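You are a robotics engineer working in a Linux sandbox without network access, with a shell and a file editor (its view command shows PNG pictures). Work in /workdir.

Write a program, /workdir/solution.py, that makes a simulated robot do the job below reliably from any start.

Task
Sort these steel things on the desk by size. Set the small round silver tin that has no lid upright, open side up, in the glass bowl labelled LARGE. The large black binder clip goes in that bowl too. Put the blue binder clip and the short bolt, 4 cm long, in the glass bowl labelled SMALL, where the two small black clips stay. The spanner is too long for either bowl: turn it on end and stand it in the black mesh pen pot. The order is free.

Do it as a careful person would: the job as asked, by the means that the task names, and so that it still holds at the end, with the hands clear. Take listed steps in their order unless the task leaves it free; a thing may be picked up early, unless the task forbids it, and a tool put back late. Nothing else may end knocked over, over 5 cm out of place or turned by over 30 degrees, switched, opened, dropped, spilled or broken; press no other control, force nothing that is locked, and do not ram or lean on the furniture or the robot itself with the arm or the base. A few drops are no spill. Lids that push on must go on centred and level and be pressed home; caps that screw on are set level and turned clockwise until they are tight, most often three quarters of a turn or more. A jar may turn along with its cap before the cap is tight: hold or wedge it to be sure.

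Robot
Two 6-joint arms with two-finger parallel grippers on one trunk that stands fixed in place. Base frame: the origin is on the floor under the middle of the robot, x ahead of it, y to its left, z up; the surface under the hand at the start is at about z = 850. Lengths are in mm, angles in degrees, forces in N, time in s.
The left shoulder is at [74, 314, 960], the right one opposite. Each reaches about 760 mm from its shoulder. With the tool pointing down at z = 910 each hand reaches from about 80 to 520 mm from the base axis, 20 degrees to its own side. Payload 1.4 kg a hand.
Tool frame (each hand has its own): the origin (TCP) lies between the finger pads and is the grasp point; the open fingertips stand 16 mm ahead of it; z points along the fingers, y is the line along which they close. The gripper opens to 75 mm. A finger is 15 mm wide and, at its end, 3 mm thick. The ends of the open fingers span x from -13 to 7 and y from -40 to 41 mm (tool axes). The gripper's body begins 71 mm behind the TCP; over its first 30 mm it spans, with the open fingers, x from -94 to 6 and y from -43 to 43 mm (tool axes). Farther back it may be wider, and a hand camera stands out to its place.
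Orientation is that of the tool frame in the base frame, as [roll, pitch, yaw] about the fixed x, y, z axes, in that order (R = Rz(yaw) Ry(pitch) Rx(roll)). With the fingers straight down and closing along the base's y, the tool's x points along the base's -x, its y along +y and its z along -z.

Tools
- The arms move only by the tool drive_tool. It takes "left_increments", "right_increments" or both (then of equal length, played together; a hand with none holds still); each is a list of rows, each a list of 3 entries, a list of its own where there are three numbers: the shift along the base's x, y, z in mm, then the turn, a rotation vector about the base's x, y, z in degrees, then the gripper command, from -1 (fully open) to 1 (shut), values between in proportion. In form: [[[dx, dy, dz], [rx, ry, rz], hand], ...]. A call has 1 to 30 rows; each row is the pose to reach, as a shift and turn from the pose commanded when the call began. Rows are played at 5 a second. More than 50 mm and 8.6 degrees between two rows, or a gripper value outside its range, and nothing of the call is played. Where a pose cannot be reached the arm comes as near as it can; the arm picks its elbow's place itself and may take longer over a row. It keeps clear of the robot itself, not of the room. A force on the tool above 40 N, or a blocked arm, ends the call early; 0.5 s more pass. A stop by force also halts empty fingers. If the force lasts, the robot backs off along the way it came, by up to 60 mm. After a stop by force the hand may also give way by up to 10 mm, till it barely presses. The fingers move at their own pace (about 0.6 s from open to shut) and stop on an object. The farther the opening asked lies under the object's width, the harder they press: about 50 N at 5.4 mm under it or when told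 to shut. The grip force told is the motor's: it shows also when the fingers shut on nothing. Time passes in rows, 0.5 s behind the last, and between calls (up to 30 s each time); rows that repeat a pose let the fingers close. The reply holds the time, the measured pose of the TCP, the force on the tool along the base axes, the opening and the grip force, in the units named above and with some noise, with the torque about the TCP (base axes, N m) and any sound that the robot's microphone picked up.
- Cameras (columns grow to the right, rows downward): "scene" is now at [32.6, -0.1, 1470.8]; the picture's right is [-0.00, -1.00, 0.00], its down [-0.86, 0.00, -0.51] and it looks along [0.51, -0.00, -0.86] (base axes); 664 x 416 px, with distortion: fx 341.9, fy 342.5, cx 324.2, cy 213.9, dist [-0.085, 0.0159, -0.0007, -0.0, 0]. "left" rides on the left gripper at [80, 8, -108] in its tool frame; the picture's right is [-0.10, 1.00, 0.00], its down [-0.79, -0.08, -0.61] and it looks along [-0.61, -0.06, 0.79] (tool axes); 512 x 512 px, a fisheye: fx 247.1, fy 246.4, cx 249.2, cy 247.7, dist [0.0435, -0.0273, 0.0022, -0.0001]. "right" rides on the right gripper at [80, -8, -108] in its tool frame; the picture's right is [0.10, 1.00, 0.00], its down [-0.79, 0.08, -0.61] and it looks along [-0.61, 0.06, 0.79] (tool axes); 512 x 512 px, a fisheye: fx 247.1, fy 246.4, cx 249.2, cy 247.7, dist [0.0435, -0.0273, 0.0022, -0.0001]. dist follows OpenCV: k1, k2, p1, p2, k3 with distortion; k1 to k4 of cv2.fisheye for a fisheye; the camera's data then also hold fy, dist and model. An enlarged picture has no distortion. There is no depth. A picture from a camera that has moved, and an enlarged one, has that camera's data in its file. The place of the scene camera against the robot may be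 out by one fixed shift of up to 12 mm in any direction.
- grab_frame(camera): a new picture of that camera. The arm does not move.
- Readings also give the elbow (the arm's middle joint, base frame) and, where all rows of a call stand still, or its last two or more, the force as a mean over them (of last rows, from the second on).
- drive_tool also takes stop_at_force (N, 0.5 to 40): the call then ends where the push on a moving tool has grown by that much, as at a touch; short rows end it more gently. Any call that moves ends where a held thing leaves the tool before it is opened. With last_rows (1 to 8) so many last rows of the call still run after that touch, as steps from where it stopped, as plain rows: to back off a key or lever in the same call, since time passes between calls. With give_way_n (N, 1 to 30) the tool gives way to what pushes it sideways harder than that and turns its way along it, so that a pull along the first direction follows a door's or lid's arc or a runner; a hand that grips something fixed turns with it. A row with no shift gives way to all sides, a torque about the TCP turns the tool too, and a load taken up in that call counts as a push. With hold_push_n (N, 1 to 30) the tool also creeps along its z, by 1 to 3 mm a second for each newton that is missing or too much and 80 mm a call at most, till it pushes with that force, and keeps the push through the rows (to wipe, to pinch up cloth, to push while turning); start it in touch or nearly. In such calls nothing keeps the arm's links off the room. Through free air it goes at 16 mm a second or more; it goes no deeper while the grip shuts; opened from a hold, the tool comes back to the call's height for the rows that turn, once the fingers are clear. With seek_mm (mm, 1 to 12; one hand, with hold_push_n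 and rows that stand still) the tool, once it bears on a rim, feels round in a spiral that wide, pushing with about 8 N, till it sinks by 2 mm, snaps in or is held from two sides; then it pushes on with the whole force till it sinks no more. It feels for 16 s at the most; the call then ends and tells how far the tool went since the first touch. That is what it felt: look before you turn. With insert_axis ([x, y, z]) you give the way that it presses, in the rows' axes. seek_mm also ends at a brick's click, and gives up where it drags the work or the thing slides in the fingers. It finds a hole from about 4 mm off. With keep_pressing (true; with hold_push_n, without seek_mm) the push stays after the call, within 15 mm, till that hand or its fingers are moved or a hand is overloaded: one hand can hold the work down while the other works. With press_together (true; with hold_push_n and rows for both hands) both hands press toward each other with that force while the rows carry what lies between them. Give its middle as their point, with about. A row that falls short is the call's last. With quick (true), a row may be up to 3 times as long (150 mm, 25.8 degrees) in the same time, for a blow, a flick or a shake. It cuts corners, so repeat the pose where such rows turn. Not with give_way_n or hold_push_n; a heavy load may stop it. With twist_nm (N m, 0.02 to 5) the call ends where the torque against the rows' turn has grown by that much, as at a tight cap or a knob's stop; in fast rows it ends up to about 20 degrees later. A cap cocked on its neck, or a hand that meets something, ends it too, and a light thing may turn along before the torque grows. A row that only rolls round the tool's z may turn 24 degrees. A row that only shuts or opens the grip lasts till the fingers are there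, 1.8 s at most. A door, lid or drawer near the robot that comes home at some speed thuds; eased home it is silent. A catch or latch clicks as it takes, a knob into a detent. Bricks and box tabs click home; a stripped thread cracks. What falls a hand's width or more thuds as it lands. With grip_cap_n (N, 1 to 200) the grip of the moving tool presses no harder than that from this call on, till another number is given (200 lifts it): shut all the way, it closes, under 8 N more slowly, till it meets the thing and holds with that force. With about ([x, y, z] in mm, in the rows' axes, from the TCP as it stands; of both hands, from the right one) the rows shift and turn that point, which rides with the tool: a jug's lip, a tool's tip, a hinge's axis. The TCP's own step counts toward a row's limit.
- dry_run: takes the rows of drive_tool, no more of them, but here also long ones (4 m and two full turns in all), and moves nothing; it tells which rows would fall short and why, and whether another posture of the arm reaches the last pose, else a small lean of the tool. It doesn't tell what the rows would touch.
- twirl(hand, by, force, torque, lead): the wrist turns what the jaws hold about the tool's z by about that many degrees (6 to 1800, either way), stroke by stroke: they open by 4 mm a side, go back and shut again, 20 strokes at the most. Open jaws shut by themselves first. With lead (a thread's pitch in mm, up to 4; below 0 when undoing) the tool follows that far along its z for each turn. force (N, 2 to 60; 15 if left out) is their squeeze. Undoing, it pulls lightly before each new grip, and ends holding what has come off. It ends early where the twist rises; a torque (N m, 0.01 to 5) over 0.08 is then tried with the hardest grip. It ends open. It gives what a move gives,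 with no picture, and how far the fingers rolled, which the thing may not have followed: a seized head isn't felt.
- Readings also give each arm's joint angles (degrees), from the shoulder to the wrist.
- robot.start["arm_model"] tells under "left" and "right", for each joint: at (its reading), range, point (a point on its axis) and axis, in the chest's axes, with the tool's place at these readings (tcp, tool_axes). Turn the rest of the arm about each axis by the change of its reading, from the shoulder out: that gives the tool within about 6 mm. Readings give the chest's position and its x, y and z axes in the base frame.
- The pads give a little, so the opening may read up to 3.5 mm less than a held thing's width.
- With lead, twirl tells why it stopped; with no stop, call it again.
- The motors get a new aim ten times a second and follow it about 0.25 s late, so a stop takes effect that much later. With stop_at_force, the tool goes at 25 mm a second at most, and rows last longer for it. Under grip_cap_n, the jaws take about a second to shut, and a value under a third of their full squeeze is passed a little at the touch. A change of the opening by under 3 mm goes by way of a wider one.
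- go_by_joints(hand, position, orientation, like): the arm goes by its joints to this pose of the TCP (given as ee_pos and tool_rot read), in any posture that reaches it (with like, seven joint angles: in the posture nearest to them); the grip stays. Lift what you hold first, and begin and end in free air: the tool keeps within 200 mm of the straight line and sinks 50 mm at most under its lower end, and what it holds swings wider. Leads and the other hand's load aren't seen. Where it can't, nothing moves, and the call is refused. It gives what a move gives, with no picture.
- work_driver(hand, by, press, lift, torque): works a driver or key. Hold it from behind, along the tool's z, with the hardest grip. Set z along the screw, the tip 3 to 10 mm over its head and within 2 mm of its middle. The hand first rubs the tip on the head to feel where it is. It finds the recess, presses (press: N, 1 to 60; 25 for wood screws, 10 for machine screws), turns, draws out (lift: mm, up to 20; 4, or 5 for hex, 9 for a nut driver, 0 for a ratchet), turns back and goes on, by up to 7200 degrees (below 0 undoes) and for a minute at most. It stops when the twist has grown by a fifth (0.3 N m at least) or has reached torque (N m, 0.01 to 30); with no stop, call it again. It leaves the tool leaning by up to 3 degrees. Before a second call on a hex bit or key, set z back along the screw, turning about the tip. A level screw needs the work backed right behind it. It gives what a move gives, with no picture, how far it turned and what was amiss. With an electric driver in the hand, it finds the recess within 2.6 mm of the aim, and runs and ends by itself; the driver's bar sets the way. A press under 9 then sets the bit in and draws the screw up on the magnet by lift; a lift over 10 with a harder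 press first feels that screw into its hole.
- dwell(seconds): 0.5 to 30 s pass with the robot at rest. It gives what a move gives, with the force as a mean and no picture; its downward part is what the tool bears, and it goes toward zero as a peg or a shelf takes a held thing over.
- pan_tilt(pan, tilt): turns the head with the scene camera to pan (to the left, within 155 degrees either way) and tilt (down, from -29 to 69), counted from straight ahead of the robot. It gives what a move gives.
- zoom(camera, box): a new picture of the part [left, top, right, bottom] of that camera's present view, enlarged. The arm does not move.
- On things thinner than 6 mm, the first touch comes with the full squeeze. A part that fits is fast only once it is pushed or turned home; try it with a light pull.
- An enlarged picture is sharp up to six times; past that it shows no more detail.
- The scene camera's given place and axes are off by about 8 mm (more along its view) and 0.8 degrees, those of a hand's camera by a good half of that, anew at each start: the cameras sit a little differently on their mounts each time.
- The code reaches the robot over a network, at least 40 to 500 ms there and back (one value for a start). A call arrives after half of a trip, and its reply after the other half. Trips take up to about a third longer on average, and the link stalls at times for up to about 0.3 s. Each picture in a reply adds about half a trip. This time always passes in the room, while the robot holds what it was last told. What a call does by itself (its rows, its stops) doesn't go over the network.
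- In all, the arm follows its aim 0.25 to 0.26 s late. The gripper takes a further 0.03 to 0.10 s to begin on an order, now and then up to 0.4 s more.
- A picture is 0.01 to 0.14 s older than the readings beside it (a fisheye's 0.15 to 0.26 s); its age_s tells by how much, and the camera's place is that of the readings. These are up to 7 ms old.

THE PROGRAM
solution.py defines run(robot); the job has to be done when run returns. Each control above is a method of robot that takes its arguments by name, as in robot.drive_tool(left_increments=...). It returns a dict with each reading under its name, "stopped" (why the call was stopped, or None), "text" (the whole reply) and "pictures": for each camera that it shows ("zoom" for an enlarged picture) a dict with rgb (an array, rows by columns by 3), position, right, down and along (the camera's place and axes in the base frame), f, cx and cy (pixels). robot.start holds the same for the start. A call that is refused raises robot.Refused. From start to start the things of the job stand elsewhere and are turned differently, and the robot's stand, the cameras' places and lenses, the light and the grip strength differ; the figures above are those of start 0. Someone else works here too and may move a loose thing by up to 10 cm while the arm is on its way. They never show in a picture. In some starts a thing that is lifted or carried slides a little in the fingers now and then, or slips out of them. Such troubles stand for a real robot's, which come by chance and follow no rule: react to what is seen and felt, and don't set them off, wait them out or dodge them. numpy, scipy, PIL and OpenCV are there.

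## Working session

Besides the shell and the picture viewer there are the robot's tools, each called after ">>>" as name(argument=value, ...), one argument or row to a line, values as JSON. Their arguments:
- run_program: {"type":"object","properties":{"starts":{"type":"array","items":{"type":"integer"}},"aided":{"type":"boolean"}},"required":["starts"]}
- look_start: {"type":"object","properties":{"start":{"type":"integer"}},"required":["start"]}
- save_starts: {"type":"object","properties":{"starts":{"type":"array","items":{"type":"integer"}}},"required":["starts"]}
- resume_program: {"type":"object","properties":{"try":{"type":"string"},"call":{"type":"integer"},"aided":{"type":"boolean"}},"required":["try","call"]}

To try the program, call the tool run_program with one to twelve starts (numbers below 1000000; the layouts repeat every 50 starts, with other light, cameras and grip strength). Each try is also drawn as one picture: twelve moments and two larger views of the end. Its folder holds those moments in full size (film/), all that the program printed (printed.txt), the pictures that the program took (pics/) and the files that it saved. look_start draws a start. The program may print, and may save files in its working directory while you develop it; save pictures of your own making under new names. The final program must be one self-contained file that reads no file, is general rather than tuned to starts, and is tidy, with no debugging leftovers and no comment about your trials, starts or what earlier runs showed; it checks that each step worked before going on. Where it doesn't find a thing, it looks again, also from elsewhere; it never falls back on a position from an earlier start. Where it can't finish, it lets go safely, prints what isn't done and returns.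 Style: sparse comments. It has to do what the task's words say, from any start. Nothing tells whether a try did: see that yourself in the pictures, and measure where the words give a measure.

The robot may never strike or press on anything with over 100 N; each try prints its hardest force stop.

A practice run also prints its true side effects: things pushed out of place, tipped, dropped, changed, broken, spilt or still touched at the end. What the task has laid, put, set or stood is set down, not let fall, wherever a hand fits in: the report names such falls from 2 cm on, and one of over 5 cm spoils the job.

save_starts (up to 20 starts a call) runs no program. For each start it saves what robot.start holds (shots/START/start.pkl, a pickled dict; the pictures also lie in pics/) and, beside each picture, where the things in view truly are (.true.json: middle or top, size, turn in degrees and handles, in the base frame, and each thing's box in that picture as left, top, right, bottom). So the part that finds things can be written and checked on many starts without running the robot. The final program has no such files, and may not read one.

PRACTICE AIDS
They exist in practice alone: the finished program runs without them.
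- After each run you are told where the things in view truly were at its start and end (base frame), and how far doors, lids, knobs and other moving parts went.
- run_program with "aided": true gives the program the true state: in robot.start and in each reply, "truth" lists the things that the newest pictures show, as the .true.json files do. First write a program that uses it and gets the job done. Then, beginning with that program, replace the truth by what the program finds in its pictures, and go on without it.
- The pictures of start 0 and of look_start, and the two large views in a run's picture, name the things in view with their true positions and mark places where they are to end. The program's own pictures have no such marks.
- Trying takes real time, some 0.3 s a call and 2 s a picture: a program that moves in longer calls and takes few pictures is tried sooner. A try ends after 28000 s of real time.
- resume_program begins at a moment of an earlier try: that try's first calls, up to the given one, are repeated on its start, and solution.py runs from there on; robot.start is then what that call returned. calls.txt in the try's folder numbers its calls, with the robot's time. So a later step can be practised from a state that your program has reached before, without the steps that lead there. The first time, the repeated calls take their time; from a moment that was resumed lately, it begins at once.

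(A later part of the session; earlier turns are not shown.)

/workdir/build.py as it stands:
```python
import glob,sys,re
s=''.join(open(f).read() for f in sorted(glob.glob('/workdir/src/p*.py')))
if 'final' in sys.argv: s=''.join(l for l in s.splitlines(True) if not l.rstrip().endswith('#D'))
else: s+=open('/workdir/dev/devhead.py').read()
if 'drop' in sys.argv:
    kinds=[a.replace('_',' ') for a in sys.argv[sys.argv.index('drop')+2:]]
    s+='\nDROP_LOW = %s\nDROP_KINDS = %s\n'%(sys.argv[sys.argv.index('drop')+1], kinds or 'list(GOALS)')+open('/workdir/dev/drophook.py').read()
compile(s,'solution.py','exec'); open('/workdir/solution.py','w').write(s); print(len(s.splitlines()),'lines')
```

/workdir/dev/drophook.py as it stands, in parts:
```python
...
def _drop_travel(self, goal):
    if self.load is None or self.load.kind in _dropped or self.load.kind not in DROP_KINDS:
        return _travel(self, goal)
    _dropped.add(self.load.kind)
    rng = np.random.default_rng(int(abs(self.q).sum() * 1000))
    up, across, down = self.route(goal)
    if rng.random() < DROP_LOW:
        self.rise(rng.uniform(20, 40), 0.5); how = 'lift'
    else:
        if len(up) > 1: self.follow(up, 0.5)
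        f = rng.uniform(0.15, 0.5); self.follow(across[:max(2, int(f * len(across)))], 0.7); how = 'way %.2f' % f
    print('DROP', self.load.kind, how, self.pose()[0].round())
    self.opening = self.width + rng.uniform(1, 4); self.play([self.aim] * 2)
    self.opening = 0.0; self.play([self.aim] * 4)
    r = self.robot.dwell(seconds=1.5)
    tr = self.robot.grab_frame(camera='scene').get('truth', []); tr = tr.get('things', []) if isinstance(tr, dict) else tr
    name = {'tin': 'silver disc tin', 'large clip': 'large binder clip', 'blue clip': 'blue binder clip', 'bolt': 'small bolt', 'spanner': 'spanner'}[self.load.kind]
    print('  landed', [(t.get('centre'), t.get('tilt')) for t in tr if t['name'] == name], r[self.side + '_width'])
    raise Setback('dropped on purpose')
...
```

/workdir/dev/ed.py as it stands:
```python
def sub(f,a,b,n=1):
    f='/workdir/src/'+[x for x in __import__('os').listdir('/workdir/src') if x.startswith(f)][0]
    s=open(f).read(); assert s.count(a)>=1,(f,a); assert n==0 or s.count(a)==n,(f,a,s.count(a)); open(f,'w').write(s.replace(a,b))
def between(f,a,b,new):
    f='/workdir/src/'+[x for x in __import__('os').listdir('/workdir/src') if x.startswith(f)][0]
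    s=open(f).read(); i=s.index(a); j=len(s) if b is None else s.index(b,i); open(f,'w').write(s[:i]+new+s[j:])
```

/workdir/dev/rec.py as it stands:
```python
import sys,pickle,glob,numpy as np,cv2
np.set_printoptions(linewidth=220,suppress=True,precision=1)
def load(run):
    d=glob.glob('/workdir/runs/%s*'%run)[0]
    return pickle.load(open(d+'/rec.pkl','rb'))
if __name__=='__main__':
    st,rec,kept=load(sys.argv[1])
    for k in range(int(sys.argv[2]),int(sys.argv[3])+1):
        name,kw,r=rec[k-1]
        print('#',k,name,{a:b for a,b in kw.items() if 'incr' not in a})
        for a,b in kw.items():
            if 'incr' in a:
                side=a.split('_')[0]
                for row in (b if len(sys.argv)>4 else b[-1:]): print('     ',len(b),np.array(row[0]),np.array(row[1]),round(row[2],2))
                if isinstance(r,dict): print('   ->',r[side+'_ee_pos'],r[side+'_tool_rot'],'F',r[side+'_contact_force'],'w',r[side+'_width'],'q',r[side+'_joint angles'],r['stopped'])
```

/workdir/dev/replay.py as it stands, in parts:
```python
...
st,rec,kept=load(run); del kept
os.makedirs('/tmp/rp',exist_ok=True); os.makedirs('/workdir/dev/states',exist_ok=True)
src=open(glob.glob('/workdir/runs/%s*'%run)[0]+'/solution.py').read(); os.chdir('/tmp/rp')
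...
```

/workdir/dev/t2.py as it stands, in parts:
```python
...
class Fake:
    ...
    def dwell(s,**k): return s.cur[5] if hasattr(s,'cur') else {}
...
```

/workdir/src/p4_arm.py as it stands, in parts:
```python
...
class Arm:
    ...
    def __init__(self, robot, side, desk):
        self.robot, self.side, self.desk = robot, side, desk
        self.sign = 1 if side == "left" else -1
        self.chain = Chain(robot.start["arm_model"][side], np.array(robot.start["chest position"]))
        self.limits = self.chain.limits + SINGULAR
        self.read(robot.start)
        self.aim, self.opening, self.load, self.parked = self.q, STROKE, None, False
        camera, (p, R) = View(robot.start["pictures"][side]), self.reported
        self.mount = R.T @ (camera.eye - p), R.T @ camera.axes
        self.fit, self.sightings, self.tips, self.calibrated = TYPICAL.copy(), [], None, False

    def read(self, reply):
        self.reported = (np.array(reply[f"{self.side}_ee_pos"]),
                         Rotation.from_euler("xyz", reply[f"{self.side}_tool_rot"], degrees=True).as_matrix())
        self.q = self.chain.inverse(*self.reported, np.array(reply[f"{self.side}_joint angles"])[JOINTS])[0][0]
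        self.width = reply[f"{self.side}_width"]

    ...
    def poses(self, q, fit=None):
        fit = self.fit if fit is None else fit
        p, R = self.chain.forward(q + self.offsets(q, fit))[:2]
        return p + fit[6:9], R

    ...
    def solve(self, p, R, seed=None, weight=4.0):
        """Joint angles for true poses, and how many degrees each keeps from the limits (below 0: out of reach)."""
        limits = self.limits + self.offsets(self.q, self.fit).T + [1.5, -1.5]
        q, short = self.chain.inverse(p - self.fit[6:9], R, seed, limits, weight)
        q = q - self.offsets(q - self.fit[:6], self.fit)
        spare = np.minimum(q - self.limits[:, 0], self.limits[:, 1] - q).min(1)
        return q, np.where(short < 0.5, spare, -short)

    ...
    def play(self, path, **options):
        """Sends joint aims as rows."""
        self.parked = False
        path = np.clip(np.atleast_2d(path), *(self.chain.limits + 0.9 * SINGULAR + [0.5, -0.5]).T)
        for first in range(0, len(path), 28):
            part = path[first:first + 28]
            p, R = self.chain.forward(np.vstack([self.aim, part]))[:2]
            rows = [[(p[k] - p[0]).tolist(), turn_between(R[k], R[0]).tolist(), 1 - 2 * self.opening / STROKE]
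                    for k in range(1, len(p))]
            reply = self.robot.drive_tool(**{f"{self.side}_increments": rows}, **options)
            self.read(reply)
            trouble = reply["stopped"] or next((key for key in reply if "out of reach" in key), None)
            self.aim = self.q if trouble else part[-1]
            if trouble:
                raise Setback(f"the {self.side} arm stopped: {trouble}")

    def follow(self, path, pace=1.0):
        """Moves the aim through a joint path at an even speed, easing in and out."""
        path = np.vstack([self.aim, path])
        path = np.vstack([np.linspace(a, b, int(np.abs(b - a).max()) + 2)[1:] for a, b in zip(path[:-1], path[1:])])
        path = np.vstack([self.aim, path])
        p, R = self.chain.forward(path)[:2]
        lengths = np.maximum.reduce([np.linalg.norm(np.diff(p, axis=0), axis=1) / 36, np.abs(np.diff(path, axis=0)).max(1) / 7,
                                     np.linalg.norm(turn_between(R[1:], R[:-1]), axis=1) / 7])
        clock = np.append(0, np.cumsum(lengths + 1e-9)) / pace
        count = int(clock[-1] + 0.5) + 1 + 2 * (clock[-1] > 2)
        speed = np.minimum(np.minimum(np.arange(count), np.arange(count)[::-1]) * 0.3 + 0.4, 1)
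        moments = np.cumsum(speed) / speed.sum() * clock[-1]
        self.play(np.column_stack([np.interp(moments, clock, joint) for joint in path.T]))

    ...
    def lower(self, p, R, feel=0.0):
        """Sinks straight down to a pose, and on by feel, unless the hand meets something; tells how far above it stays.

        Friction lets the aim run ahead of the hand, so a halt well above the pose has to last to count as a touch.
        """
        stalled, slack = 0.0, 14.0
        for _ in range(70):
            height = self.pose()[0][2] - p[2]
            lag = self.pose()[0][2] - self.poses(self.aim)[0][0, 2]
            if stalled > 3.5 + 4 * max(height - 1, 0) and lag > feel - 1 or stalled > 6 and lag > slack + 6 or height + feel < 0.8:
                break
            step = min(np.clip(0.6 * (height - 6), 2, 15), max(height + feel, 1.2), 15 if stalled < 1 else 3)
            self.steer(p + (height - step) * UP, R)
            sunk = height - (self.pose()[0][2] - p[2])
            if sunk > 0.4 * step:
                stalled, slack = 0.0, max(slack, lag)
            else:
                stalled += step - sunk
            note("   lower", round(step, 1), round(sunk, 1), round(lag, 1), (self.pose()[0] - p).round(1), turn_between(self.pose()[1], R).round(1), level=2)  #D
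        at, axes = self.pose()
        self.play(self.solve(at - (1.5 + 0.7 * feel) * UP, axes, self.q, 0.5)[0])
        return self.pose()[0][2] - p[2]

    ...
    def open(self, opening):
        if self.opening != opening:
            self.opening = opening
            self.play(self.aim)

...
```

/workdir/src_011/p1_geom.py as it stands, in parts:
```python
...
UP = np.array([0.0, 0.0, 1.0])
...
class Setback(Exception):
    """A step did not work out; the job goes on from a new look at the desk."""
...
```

```bash
cd /workdir; python3 - <<'EOF'
import sys; sys.path.insert(0,'/workdir/dev')
from rec import *
st,rec,kept=load('016_start110')
for k in (259,260,537): t=rec[k-1][2]['text']; print(k,t[t.index('right_elbow'):][:900].replace('\n',' | ')); print()
print(st['arm_model']['right']['range'])
EOF
python3 dev/rec.py 016_start110 534 542 | cut -c1-200;  grep "^#5[2-4]" runs/016_start110/dev.txt | grep -v "lower \|refit\|rest " | cut -c1-200
```

```text
259 right_elbow: [254.0, -323.1, 1157.1] | right joints allow a turn about the tool's z of: [90.0, -10.0] | chest position: [-0.0, -0.1, 959.9] | chest axes: [[1.0, 0.0, 0.0], [0.0, 1.0, 0.0], [0.0, 0.0, 1.0]] | head pan, tilt: [-0.1, 52.9]

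260 right_elbow: [254.0, -323.1, 1157.1] | right hand out of reach, approached as far as the arm can: row 1 (row 1: the arm can't take that pose from this posture; short by 0.0 mm and 6.0 degrees) | right joints allow a turn about the tool's z of: [90.0, -150.0] | chest position: [-0.0, -0.1, 959.9] | chest axes: [[1.0, 0.0, 0.0], [0.0, 1.0, 0.0], [0.0, 0.0, 1.0]] | head pan, tilt: [-0.1, 52.9]

537 right_elbow: [297.3, -260.9, 1106.0] | right hand out of reach, approached as far as the arm can: row 5 (row 5: the arm can't take that pose from this posture; short by 8.0 mm and 0.0 degrees) | right joints allow a turn about the tool's z of: [0.0, 0.0] | chest position: [0.1, -0.1, 960.1] | chest axes: [[1.0, 0.0, 0.0], [0.0, 1.0, 0.0], [0.0, 0.0, 1.0]] | head pan, tilt: [-0.1, 52.9] | stops so far: 1

[[-148.0, 173.0], [-88.0, 118.0], [0.0, 0.0], [2.0, 175.0], [-88.0, 88.0], [2.0, 178.0], [-118.0, 118.0]]
# 534 drive_tool {}
      13 [-8.3 17.8  0.4] [ 37.3 -18.1 -54.6] -1.0
   -> [632.6, -253.7, 997.6] [148.4, 26.2, 86.3] F [8.1, 0.8, 2.3] w 75.0 q [8.8, 47.4, 0.0, 40.3, 63.0, 118.7, 87.2] None
# 535 dwell {'seconds': 0.5}
# 536 grab_frame {'camera': 'right'}
# 537 drive_tool {}
      8 [21.7 -3.  23.8] [-4.2 -2.1 -1. ] -1.0
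   -> [651.0, -258.0, 1007.5] [145.3, 29.6, 83.1] F [-6.0, -1.6, -1.4] w 75.0 q [9.4, 56.5, 0.0, 22.5, 69.9, 123.3, 87.4] None
# 538 dwell {'seconds': 0.5}
# 539 drive_tool {}
      6 [-0.7 -0.1  6.7] [-0.  -1.6  0.6] -1.0
   -> [651.5, -258.3, 1004.6] [144.9, 29.7, 83.0] F [7.0, 1.8, 1.9] w 75.0 q [9.3, 53.8, 0.0, 28.6, 66.0, 123.4, 87.0] None
# 540 drive_tool {}
      2 [-7.  -0.5  9.5] [-0.4 -0.1  1. ] -1.0
   -> [642.9, -259.3, 1005.0] [146.2, 30.5, 84.5] F [1.1, 0.5, 0.6] w 75.0 q [9.4, 50.6, 0.0, 34.1, 64.4, 123.4, 86.0] None
# 541 drive_tool {}
      2 [ 1.7  0.6 14.6] [ 0.3 -1.8  0.4] -1.0
   -> [644.6, -259.0, 1014.5] [144.6, 30.4, 84.1] F [11.4, 2.8, 4.0] w 75.0 q [9.4, 49.7, 0.0, 34.3, 63.4, 123.4, 85.4] None
# 542 drive_tool {}
      7 [-1.5 -1.1 13.2] [-0.8 -0.7  0.6] -1.0
   -> [642.4, -259.6, 1031.7] [143.4, 30.7, 84.1] F [-4.3, -1.3, -2.9] w 75.0 q [9.4, 49.0, 0.0, 32.1, 64.8, 123.5, 84.4] None
#54    look right 0.83 [ 4.8 -4.9  3. ] [ 0.4 -0.1  0.1]
#54    tips [[-1.6, 4.4], [0.1, 3.9]]
#526    set c14 ypr(-20 22 -10) o13 gap10 [  5.5   7.7   7.7   0.  -22. ] -2.9 [20.9 -2.1 -2.9] [-1.4 -4.4  1.2] 5.7
#536    look right 0.42 [-14.8   9.1  -3.4] [-0.7 -1.6  2.1]
#536    rim right [ 7.6 -9.3] 0.86 1.0
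#536    inspect right 0.17 356.25
#536    sign bolt 783.75
#537 !! Looking again: the right arm stopped: right hand out of reach, approached as far as the arm can.
#549        search blue clip [([520.0, -370.0], np.float64(0.62), np.float64(0.0)), ([689.0, -580.0], np.float64(0.32), np.float64(0.4))]
#549        search spanner [([462.0, -135.0], 0.68, np.float64(0.0))]
#549  survey {'left': [625.0, 243.0], 'right': [594.0, -256.0], 'pot': [541.0, 63.0]} {'blue clip': ([520.0, -371.0], 1, 0.62), 'spanner': ([462.0, -135.0], 88, 0.7)}
#549  pick spanner right c0 ypr(-92 8 0) o41 -> c0 ypr(60 93 0) o45 gap25
```

```bash
cd /workdir; cat > dev/s6.py <<'EOF'
from rec import *
import os
Q=[]
for d in sorted(glob.glob('/workdir/runs/01[0156]_*')):
    run=os.path.basename(d)
    if not os.path.exists(d+'/rec.pkl'): continue
    st,rec,kept=pickle.load(open(d+'/rec.pkl','rb'))
    for k,(n,kw,r) in enumerate(rec):
        if n=='drive_tool' and isinstance(r,dict):
            side='left' if 'left_increments' in kw else 'right'; q=r[side+'_joint angles']
            Q.append([q[i] for i in (0,1,3,4,5,6)]+[side=='left'])
            if any('reach' in a for a in r): print(run,k+1,q)
Q=np.array(Q); print(len(Q)); print(np.percentile(Q[:,:6],(0,0.1,1,99,99.9,100),axis=0))
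H=Q[Q[:,3]>80]; print(len(H))
for lo in range(-120,120,30):
    m=(H[:,5]>=lo)&(H[:,5]<lo+30)
    if m.any(): print(lo,m.sum(),H[m][H[m][:,3].argmax()])
EOF
python3 dev/s6.py
```

```text
016_start110 260 [-6.8, 41.8, 0.0, 34.0, 81.3, 94.2, 28.6]
016_start110 537 [9.4, 56.5, 0.0, 22.5, 69.9, 123.3, 87.4]
7851
[[ -50.1   -9.9   22.5  -67.5   31.6 -110.9]
 [ -49.8   -6.    29.4  -66.6   33.  -110.5]
 [ -46.3    0.9   31.1  -58.8   43.5 -106.6]
 [  44.4   60.8  124.    86.9  127.6  110.8]
 [  46.3   62.7  132.4   87.5  134.5  113.6]
 [  48.3   63.2  134.8   88.3  142.9  116.6]]
856
-120 29 [  45.2   21.    56.1   87.    85.4 -106.6    0. ]
-90 151 [ 17.9  59.5  29.7  88.3  58.4 -81.6   1. ]
-60 160 [  9.5  39.5  42.2  88.1  80.8 -55.8   1. ]
-30 77 [ 0.3 21.9 67.8 86.9 89.6 -0.2  0. ]
0 98 [23.  40.3 45.5 87.3 88.4  5.2  1. ]
30 40 [ 25.1  47.4  31.1  86.9 111.8  55.8   0. ]
60 146 [ 11.7  50.7  41.2  87.5 117.1  64.4   0. ]
90 155 [ 14.6  38.   30.7  88.   65.1 116.5   1. ]
```

```bash
cd /workdir; python3 - <<'EOF'
import sys; sys.path.insert(0,'dev')
from ed import *
between('p4','            trouble = reply["stopped"] or next(','    def follow(','''            self.aim = self.q if reply["stopped"] else part[-1]
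            if reply["stopped"]:
                raise Setback(f"the {self.side} arm stopped: {reply['stopped']}")
            if any("out of reach" in key for key in reply) and np.linalg.norm(self.reported[0] - p[-1]) > 25:
                self.follow(self.q, 0.5)
                raise Setback(f"the {self.side} arm fell short of its aim")

''')
sub('p4','''        self.play(self.solve(at - (1.5 + 0.7 * feel) * UP, axes, self.q, 0.5)[0])
''','''        self.follow(self.solve(at - (1.5 + 0.7 * feel) * UP, axes, self.q, 0.5)[0])
''')
EOF
grep -n "self.follow(self.q" src/p4_arm.py; grep "pick large\|  set " runs/016_start112/dev.txt | head -4 | cut -c1-200;  for r in runs/016_*; do echo -n "$(basename $r) "; awk '/pick large clip/{f=1} f&&/  set /{print; exit}' $r/dev.txt | cut -c1-200; done
```

```text
107:                self.follow(self.q, 0.5)
#102    set c15 ypr(-30 24 0) o46 gap9 [ 3.1 25.  25.   9.1 -5.2] -4.8 [-3.4  0.3 -4.8] [0.1 0.8 0. ] 39.0
#121  pick large clip left c2 ypr(-57 16 0) o60 -> c56 ypr(-80 12 10) o38 gap4 [18.   0.5  1.5  0.  26. ]
#159  pick large clip left c93 ypr(-49 40 10) o45 -> c87 ypr(-60 22 10) o38 gap4 [28.9  3.   2.5 -9.9 24. ]
#205    set c87 ypr(-60 22 10) o38 gap4 [28.9  3.   2.5 -9.9 24. ] -0.4 [-0.4  0.3 -0.4] [-0.1  0.2  0.1] 32.0
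016_start104 #210    set c24 ypr(-0 42 0) o38 gap13 [16.7  7.   1.  26.   0. ] -1.3 [-1.6  0.4 -1.3] [-0.1  0.6 -0.1] 31.2
016_start105 #233    set c64 ypr(-0 22 0) o38 gap5 [ 23.3   2.    2.5 -26.    0. ] 0.7 [-1.5  0.9  0.7] [ 0.2  0.4 -0.1] 31.3
016_start108 #203    set c62 ypr(-20 22 10) o38 gap4 [ 15.4  -3.5   0.7 -15.6  15.6] -2.9 [ 1.1 -0.6 -2.9] [ 0.  -0.3 -0.1] 31.5
016_start109 #200    set c33 ypr(60 -0 -10) o38 gap6 [ 16.    4.5   1.5  -9.9 -24. ] -0.3 [-0.5  0.2 -0.3] [ 0.1  0.1 -0.2] 31.5
016_start110 #207    set c84 ypr(-0 22 0) o38 gap7 [ 30.2   2.5   1.5 -22.    0. ] -1.5 [-0.4  0.2 -1.5] [0.  0.1 0.2] 31.4
016_start112 #205    set c87 ypr(-60 22 10) o38 gap4 [28.9  3.   2.5 -9.9 24. ] -0.4 [-0.4  0.3 -0.4] [-0.1  0.2  0.1] 32.0
```

```bash
cd /workdir; cp dev/drophook.py dev/drophook0.py; python3 - <<'EOF'
s=open('/workdir/dev/drophook.py').read()
s=s.replace("f = rng.uniform(0.15, 0.5); self.follow(across[:max(2, int(f * len(across)))], 0.7); how = 'way %.2f' % f",
"""P, RR = self.poses(across); c = P + RR @ self.load.centre
        far = np.linalg.norm((c - c[-1])[:, :2], axis=1) > rng.uniform(72, 90); f = far.sum() / len(far)
        self.follow(across[:max(2, far.sum())], 0.7); self.robot.dwell(seconds=1.0); how = 'way %.2f' % f""")
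s+='''
_forced = set(); _transfer = plan_transfer
def plan_transfer(arms, thing, *a):
    if thing.kind in ('tin', 'large clip', 'spanner') and sum(k == thing.kind for k, _ in _forced) < 2:
        _forced.add((thing.kind, len(_forced))); return None
    return _transfer(arms, thing, *a)
'''
open('/workdir/dev/drophook.py','w').write(s)
EOF
python3 build.py drop 0.0 blue_clip bolt
```

```text
1886 lines
```

>>> run_program(
  starts=[113,114,115,116],
  aided=true,
)

```text
start 113: the program ran to its end; ended at 906 s after 613 calls; force stops 0; side effects: none; picture: runs/017_start113/film.png
truly, at the start (base frame, mm): silver disc tin middle [439.0, 463.0, 859.0], turned 169.0 degrees; LARGE bowl top [536.0, 186.0, 856.0], turned 172.0 degrees; large binder clip middle [539.0, 275.0, 857.0], turned -90.0 degrees; glass bowl middle [536.0, 186.0, 878.0], turned 172.0 degrees; blue binder clip middle [453.0, -194.0, 854.0], turned 45.0 degrees; glass bowl middle [543.0, -58.0, 878.0], turned 66.0 degrees; small bolt middle [408.0, -175.0, 856.0], turned 96.0 degrees; spanner middle [400.0, 92.0, 854.0], turned -82.0 degrees; pen pot middle [539.0, 70.0, 899.0], turned -174.0 degrees; blue binder clip jaw middle [453.0, -194.0, 856.0], turned to -0.0 degrees (shut 0.0, open 38.0); blue binder clip lever middle [441.0, -182.0, 855.0], turned to -0.0 degrees (shut 0.0, open 160.0); blue binder clip lever middle [441.0, -182.0, 852.0], turned to -0.0 degrees (shut 0.0, open 160.0); small binder clip jaw middle [546.0, -54.0, 862.0], turned to -0.0 degrees (shut 0.0, open 38.0); foam screen wiper middle [680.0, -420.0, 865.0]; usb stick middle [650.0, -500.0, 854.0], turned -65.0 degrees; pick-up magnet middle [640.0, 470.0, 872.0], turned -90.0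 degrees
truly, at the end (base frame, mm): silver disc tin middle [534.0, 174.0, 865.0], turned 131.0 degrees; LARGE bowl top [536.0, 186.0, 856.0], turned 172.0 degrees; large binder clip middle [548.0, 202.0, 867.0], turned 139.0 degrees; glass bowl middle [536.0, 186.0, 878.0], turned 172.0 degrees; blue binder clip middle [565.0, -58.0, 860.0], turned 113.0 degrees; glass bowl middle [543.0, -58.0, 878.0], turned 66.0 degrees; small bolt middle [544.0, -74.0, 860.0], turned 4.0 degrees; spanner middle [548.0, 54.0, 927.0], turned -69.0 degrees; pen pot middle [539.0, 70.0, 899.0], turned -174.0 degrees; pick-up magnet middle [640.0, 470.0, 872.0], turned -90.0 degrees; usb stick middle [650.0, -500.0, 854.0], turned -65.0 degrees; kitchen scale tare button middle [664.0, 545.0, 869.0], slid to -0.0 (shut 0.0, open 2.0); large binder clip lever middle [535.0, 187.0, 888.0], turned to -0.0 degrees (shut 0.0, open 160.0); large binder clip jaw middle [549.0, 204.0, 871.0], turned to -0.0 degrees (shut 0.0, open 38.0); large binder clip lever middle [533.0, 185.0, 884.0], turned to 0.0 degrees (shut 0.0, open 160.0); foam screen wiper middle [680.0, -420.0, 865.0]
truly, parts that move: blue binder clip jaw turns from 0 (shut) to 38 (open) degrees: -0 at the start, -0 to -0 on the way, -0 at the end; blue binder clip lever turns from 0 (shut) to 160 (open) degrees: -0 at the start, -0 to -0 on the way, -0 at the end; blue binder clip lever turns from 0 (shut) to 160 (open) degrees: -0 at the start, -0 to -0 on the way, 0 at the end; small binder clip jaw turns from 0 (shut) to 38 (open) degrees: -0 at the start, -0 to -0 on the way, -0 at the end; large binder clip jaw turns from 0 (shut) to 38 (open) degrees: -0 at the start, -0 to -0 on the way, -0 at the end; large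 binder clip lever turns from 0 (shut) to 160 (open) degrees: -0 at the start, -0 to -0 on the way, -0 at the end; large binder clip lever turns from 0 (shut) to 160 (open) degrees: -0 at the start, -0 to -0 on the way, -0 at the end; large binder clip lever turns from 0 (shut) to 160 (open) degrees: -0 at the start, -0 to -0 on the way, -0 at the end
Looking again: the tin had to be pushed into the open.
Looking again: the large clip had to be pushed into the open.
DROP blue clip way 0.59 [ 504. -132.  983.]
  landed [([529.0, -140.0, 854.0], 3)] 0.0
Looking again: dropped on purpose.
DROP bolt way 0.61 [ 461. -132.  990.]
  landed [([513.0, -175.0, 854.0], 172)] 0.4
Looking again: dropped on purpose.
Looking again: the rim of a bowl is not where it was.
Looking again: the left arm stopped: stopped in row 11 (left hand): the held thing left the tool; the commanded pose is now the measured one.

start 114: the program ran to its end; ended at 690 s after 533 calls; force stops 0; side effects: none; picture: runs/017_start114/film.png
truly, at the start (base frame, mm): silver disc tin middle [462.0, 339.0, 859.0], turned -136.0 degrees; LARGE bowl top [515.0, 112.0, 856.0], turned 71.0 degrees; large binder clip middle [426.0, 266.0, 857.0], turned 39.0 degrees; glass bowl middle [515.0, 112.0, 878.0], turned 71.0 degrees; blue binder clip middle [488.0, -349.0, 854.0], turned -91.0 degrees; glass bowl middle [591.0, -309.0, 878.0], turned 56.0 degrees; small bolt middle [415.0, -193.0, 856.0], turned -51.0 degrees; spanner middle [413.0, -35.0, 854.0], turned -26.0 degrees; pen pot middle [566.0, -61.0, 899.0], turned 97.0 degrees; small binder clip jaw middle [595.0, -305.0, 862.0], turned to -0.0 degrees (shut 0.0, open 38.0); large binder clip lever middle [408.0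, 288.0, 857.0], turned to -0.0 degrees (shut 0.0, open 160.0); large binder clip lever middle [408.0, 287.0, 852.0], turned to -0.0 degrees (shut 0.0, open 160.0); large binder clip jaw middle [425.0, 266.0, 860.0], turned to -0.0 degrees (shut 0.0, open 38.0); kitchen scale tare button middle [664.0, 445.0, 869.0], slid to -0.0 (shut 0.0, open 2.0); pick-up magnet middle [640.0, 370.0, 872.0], turned -90.0 degrees; foam screen wiper middle [680.0, -520.0, 865.0]
truly, at the end (base frame, mm): silver disc tin middle [520.0, 122.0, 865.0], turned -77.0 degrees; LARGE bowl top [516.0, 111.0, 856.0], turned 73.0 degrees; large binder clip middle [516.0, 90.0, 867.0], turned 3.0 degrees; glass bowl middle [516.0, 111.0, 878.0], turned 73.0 degrees; blue binder clip middle [607.0, -313.0, 862.0], turned -143.0 degrees; glass bowl middle [591.0, -310.0, 878.0], turned 57.0 degrees; small bolt middle [571.0, -312.0, 861.0], turned 96.0 degrees; spanner middle [576.0, -76.0, 927.0], turned 103.0 degrees; pen pot middle [566.0, -61.0, 899.0], turned 98.0 degrees; pick-up magnet middle [640.0, 370.0, 872.0], turned -90.0 degrees; kitchen scale tare button middle [664.0, 445.0, 869.0], slid to -0.0 (shut 0.0, open 2.0); usb stick middle [650.0, -600.0, 854.0], turned -65.0 degrees; small binder clip jaw middle [594.0, -306.0, 862.0], turned to -0.0 degrees (shut 0.0, open 38.0); blue binder clip lever middle [616.0, -325.0, 870.0], turned to -0.0 degrees (shut 0.0, open 160.0); blue binder clip jaw middle [607.0, -312.0, 864.0], turned to -0.0 degrees (shut 0.0, open 38.0); blue binder clip lever middle [617.0, -326.0, 867.0], turned to -0.0 degrees (shut 0.0, open 160.0)
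truly, parts that move: small binder clip jaw turns from 0 (shut) to 38 (open) degrees: -0 at the start, -0 to -0 on the way, -0 at the end; large binder clip lever turns from 0 (shut) to 160 (open) degrees: -0 at the start, -0 to -0 on the way, -0 at the end; large binder clip lever turns from 0 (shut) to 160 (open) degrees: -0 at the start, -0 to -0 on the way, -0 at the end; large binder clip jaw turns from 0 (shut) to 38 (open) degrees: -0 at the start, -0 to -0 on the way, -0 at the end; kitchen scale tare button slides from 0 (shut) to 2 (open) mm: -0 at the start, -0 to -0 on the way, -0 at the end; blue binder clip jaw turns from 0 (shut) to 38 (open) degrees: -0 at the start, -0 to -0 on the way, -0 at the end; blue binder clip lever turns from 0 (shut) to 160 (open) degrees: -0 at the start, -0 to -0 on the way, -0 at the end; blue binder clip lever turns from 0 (shut) to 160 (open) degrees: -0 at the start, -0 to -0 on the way, -0 at the end
Looking again: the tin had to be pushed into the open.
Looking again: the large clip had to be pushed into the open.
DROP blue clip way 0.26 [ 506. -337.  989.]
  landed [([505.0, -331.0, 854.0], 3)] 0.0
Looking again: dropped on purpose.
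DROP bolt way 0.65 [ 520. -253.  991.]
  landed [([526.0, -234.0, 855.0], 60)] 0.0
Looking again: dropped on purpose.
Looking again: no way to move the spanner was found.

start 115: the program ran to its end; ended at 813 s after 609 calls; force stops 0; side effects: none; picture: runs/017_start115/film.png
truly, at the start (base frame, mm): silver disc tin middle [448.0, 326.0, 859.0], turned -93.0 degrees; LARGE bowl top [567.0, 166.0, 856.0], turned 167.0 degrees; large binder clip middle [497.0, 259.0, 857.0], turned -101.0 degrees; glass bowl middle [567.0, 166.0, 878.0], turned 167.0 degrees; blue binder clip middle [541.0, -338.0, 854.0], turned 174.0 degrees; glass bowl middle [615.0, -236.0, 878.0], turned -170.0 degrees; small bolt middle [508.0, -271.0, 856.0], turned -12.0 degrees; spanner middle [482.0, -26.0, 854.0], turned 105.0 degrees; pen pot middle [619.0, -72.0, 899.0], turned -170.0 degrees; large binder clip jaw middle [498.0, 259.0, 860.0], turned to -0.0 degrees (shut 0.0, open 38.0); large binder clip lever middle [525.0, 254.0, 857.0], turned to -0.0 degrees (shut 0.0, open 160.0); large binder clip lever middle [524.0, 254.0, 852.0], turned to -0.0 degrees (shut 0.0, open 160.0); pick-up magnet middle [690.0, 420.0, 872.0], turned -90.0 degrees; kitchen scale tare button middle [714.0, 495.0, 869.0], slid to -0.0 (shut 0.0, open 2.0); foam screen wiper middle [730.0, -470.0, 865.0]; usb stick middle [700.0, -550.0, 854.0], turned -65.0 degrees
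truly, at the end (base frame, mm): silver disc tin middle [578.0, 171.0, 865.0], turned 172.0 degrees; LARGE bowl top [567.0, 166.0, 856.0], turned 167.0 degrees; large binder clip middle [560.0, 146.0, 867.0], turned -21.0 degrees; glass bowl middle [567.0, 166.0, 878.0], turned 167.0 degrees; blue binder clip middle [638.0, -239.0, 862.0], turned 105.0 degrees; glass bowl middle [616.0, -235.0, 878.0], turned -171.0 degrees; small bolt middle [618.0, -225.0, 866.0], turned 21.0 degrees; spanner middle [638.0, -46.0, 939.0], turned -127.0 degrees; pen pot middle [619.0, -72.0, 899.0], turned -170.0 degrees; pick-up magnet middle [690.0, 420.0, 872.0], turned -90.0 degrees; usb stick middle [700.0, -550.0, 854.0], turned -65.0 degrees; small binder clip lever middle [608.0, -252.0, 857.0], turned to -0.0 degrees (shut 0.0, open 160.0); small binder clip lever middle [612.0, -244.0, 867.0], turned to -0.0 degrees (shut 0.0, open 160.0); small binder clip lever middle [612.0, -244.0, 864.0], turned to -0.0 degrees (shut 0.0, open 160.0); kitchen scale tare button middle [714.0, 495.0, 869.0], slid to -0.0 (shut 0.0, open 2.0)
truly, parts that move: large binder clip jaw turns from 0 (shut) to 38 (open) degrees: -0 at the start, -0 to -0 on the way, -0 at the end; large binder clip lever turns from 0 (shut) to 160 (open) degrees: -0 at the start, -0 to -0 on the way, -0 at the end; large binder clip lever turns from 0 (shut) to 160 (open) degrees: -0 at the start, -0 to -0 on the way, -0 at the end; kitchen scale tare button slides from 0 (shut) to 2 (open) mm: -0 at the start, -0 to -0 on the way, -0 at the end; blue binder clip jaw turns from 0 (shut) to 38 (open) degrees: -0 at the start, -0 to -0 on the way, -0 at the end; blue binder clip lever turns from 0 (shut) to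 160 (open) degrees: -0 at the start, -0 to -0 on the way, -0 at the end; blue binder clip lever turns from 0 (shut) to 160 (open) degrees: -0 at the start, -0 to -0 on the way, -0 at the end; small binder clip jaw turns from 0 (shut) to 38 (open) degrees: -0 at the start, -0 to -0 on the way, -0 at the end
Looking again: the tin had to be pushed into the open.
Looking again: the large clip had to be pushed into the open.
DROP blue clip way 0.45 [ 558. -286.  964.]
  landed [([589.0, -306.0, 854.0], 177)] 0.0
Looking again: dropped on purpose.
DROP bolt way 0.30 [ 517. -248.  985.]
  landed [([542.0, -239.0, 854.0], 119)] 0.0
Looking again: dropped on purpose.
Looking again: the spanner had to be pushed into the open.

start 116: the program ran to its end; ended at 890 s after 565 calls; force stops 0; side effects: none; picture: runs/017_start116/film.png
truly, at the start (base frame, mm): silver disc tin middle [608.0, 290.0, 859.0], turned -171.0 degrees; LARGE bowl top [520.0, 106.0, 856.0], turned -107.0 degrees; large binder clip middle [367.0, 80.0, 857.0], turned -162.0 degrees; glass bowl middle [520.0, 106.0, 878.0], turned -107.0 degrees; glass bowl middle [528.0, -260.0, 878.0], turned -47.0 degrees; small bolt middle [367.0, -99.0, 856.0], turned -31.0 degrees; spanner middle [463.0, -68.0, 854.0], turned -110.0 degrees; pen pot middle [580.0, -86.0, 899.0], turned -99.0 degrees; small binder clip jaw middle [552.0, -257.0, 867.0], turned to -0.0 degrees (shut 0.0, open 38.0); large binder clip jaw middle [367.0, 79.0, 860.0], turned to -0.0 degrees (shut 0.0, open 38.0); large binder clip lever middle [376.0, 52.0, 857.0], turned to -0.0 degrees (shut 0.0, open 160.0); large binder clip lever middle [376.0, 53.0, 852.0], turned to -0.0 degrees (shut 0.0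, open 160.0); pick-up magnet middle [640.0, 370.0, 872.0], turned -90.0 degrees; foam screen wiper middle [680.0, -520.0, 865.0]; usb stick middle [650.0, -600.0, 854.0], turned -65.0 degrees; kitchen scale middle [750.0, 500.0, 859.0], turned -90.0 degrees
truly, at the end (base frame, mm): silver disc tin middle [530.0, 98.0, 865.0], turned -175.0 degrees; LARGE bowl top [520.0, 106.0, 856.0], turned -107.0 degrees; large binder clip middle [502.0, 113.0, 867.0], turned -106.0 degrees; glass bowl middle [520.0, 106.0, 878.0], turned -107.0 degrees; glass bowl middle [526.0, -258.0, 878.0], turned -44.0 degrees; small bolt middle [517.0, -262.0, 864.0], turned -71.0 degrees; spanner middle [595.0, -79.0, 926.0], turned -155.0 degrees; pen pot middle [579.0, -86.0, 899.0], turned -99.0 degrees; small binder clip jaw middle [529.0, -261.0, 862.0], turned to -0.0 degrees (shut 0.0, open 38.0); small binder clip lever middle [536.0, -261.0, 867.0], turned to -0.0 degrees (shut 0.0, open 160.0); small binder clip lever middle [535.0, -261.0, 864.0], turned to -0.0 degrees (shut 0.0, open 160.0); small binder clip lever middle [544.0, -254.0, 860.0], turned to -0.0 degrees (shut 0.0, open 160.0); small binder clip lever middle [543.0, -254.0, 857.0], turned to -0.0 degrees (shut 0.0, open 160.0); small binder clip jaw middle [549.0, -252.0, 867.0], turned to -0.0 degrees (shut 0.0, open 38.0); small binder clip middle [550.0, -252.0, 865.0], turned 124.0 degrees; usb stick middle [650.0, -600.0, 854.0], turned -65.0 degrees
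truly, parts that move: small binder clip jaw turns from 0 (shut) to 38 (open) degrees: -0 at the start, -0 to -0 on the way, -0 at the end; large binder clip jaw turns from 0 (shut) to 38 (open) degrees: -0 at the start, -0 to -0 on the way, -0 at the end; large binder clip lever turns from 0 (shut) to 160 (open) degrees: -0 at the start, -0 to -0 on the way, -0 at the end; large binder clip lever turns from 0 (shut) to 160 (open) degrees: -0 at the start, -0 to -0 on the way, -0 at the end; cell tester spring contact slides from 0 (shut) to 1 (open) mm: -0 at the start, -0 to -0 on the way, -0 at the end; kitchen scale tare button slides from 0 (shut) to 2 (open) mm: -0 at the start, -0 to -0 on the way, -0 at the end; blue binder clip jaw turns from 0 (shut) to 38 (open) degrees: -0 at the start, -0 to -0 on the way, -0 at the end; blue binder clip lever turns from 0 (shut) to 160 (open) degrees: -0 at the start, -0 to -0 on the way, -0 at the end
Looking again: the tin is not where it was.
Looking again: the large clip had to be pushed into the open.
DROP blue clip way 0.42 [ 524. -319.  976.]
  landed [([533.0, -361.0, 854.0], 3)] 0.0
Looking again: dropped on purpose.
DROP bolt way 0.63 [ 455. -187.  988.]
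  landed [([474.0, -207.0, 856.0], 0)] 0.0
Looking again: dropped on purpose.
Looking again: the spanner had to be pushed into the open.
```

```bash
cd /workdir; ls; wc src/*; cat build.py
```

```text
build.py
dev
mont.py
pics
runs
shots
solution.py
src
src_007
src_008
src_011
start0
tab.py
v
  339  1891 15219 src/p1_geom.py
  375  2699 20855 src/p2_vision.py
  168  1099  9812 src/p3_desk.py
  356  2204 18447 src/p4_arm.py
  228  1794 12762 src/p5_plan.py
  344  1634 15380 src/p6_job.py
 1810 11321 92475 total
import glob,sys,re
s=''.join(open(f).read() for f in sorted(glob.glob('/workdir/src/p*.py')))
if 'final' in sys.argv: s=''.join(l for l in s.splitlines(True) if not l.rstrip().endswith('#D'))
else: s+=open('/workdir/dev/devhead.py').read()
if 'drop' in sys.argv:
    kinds=[a.replace('_',' ') for a in sys.argv[sys.argv.index('drop')+2:]]
    s+='\nDROP_LOW = %s\nDROP_KINDS = %s\n'%(sys.argv[sys.argv.index('drop')+1], kinds or 'list(GOALS)')+open('/workdir/dev/drophook.py').read()
compile(s,'solution.py','exec'); open('/workdir/solution.py','w').write(s); print(len(s.splitlines()),'lines')
```

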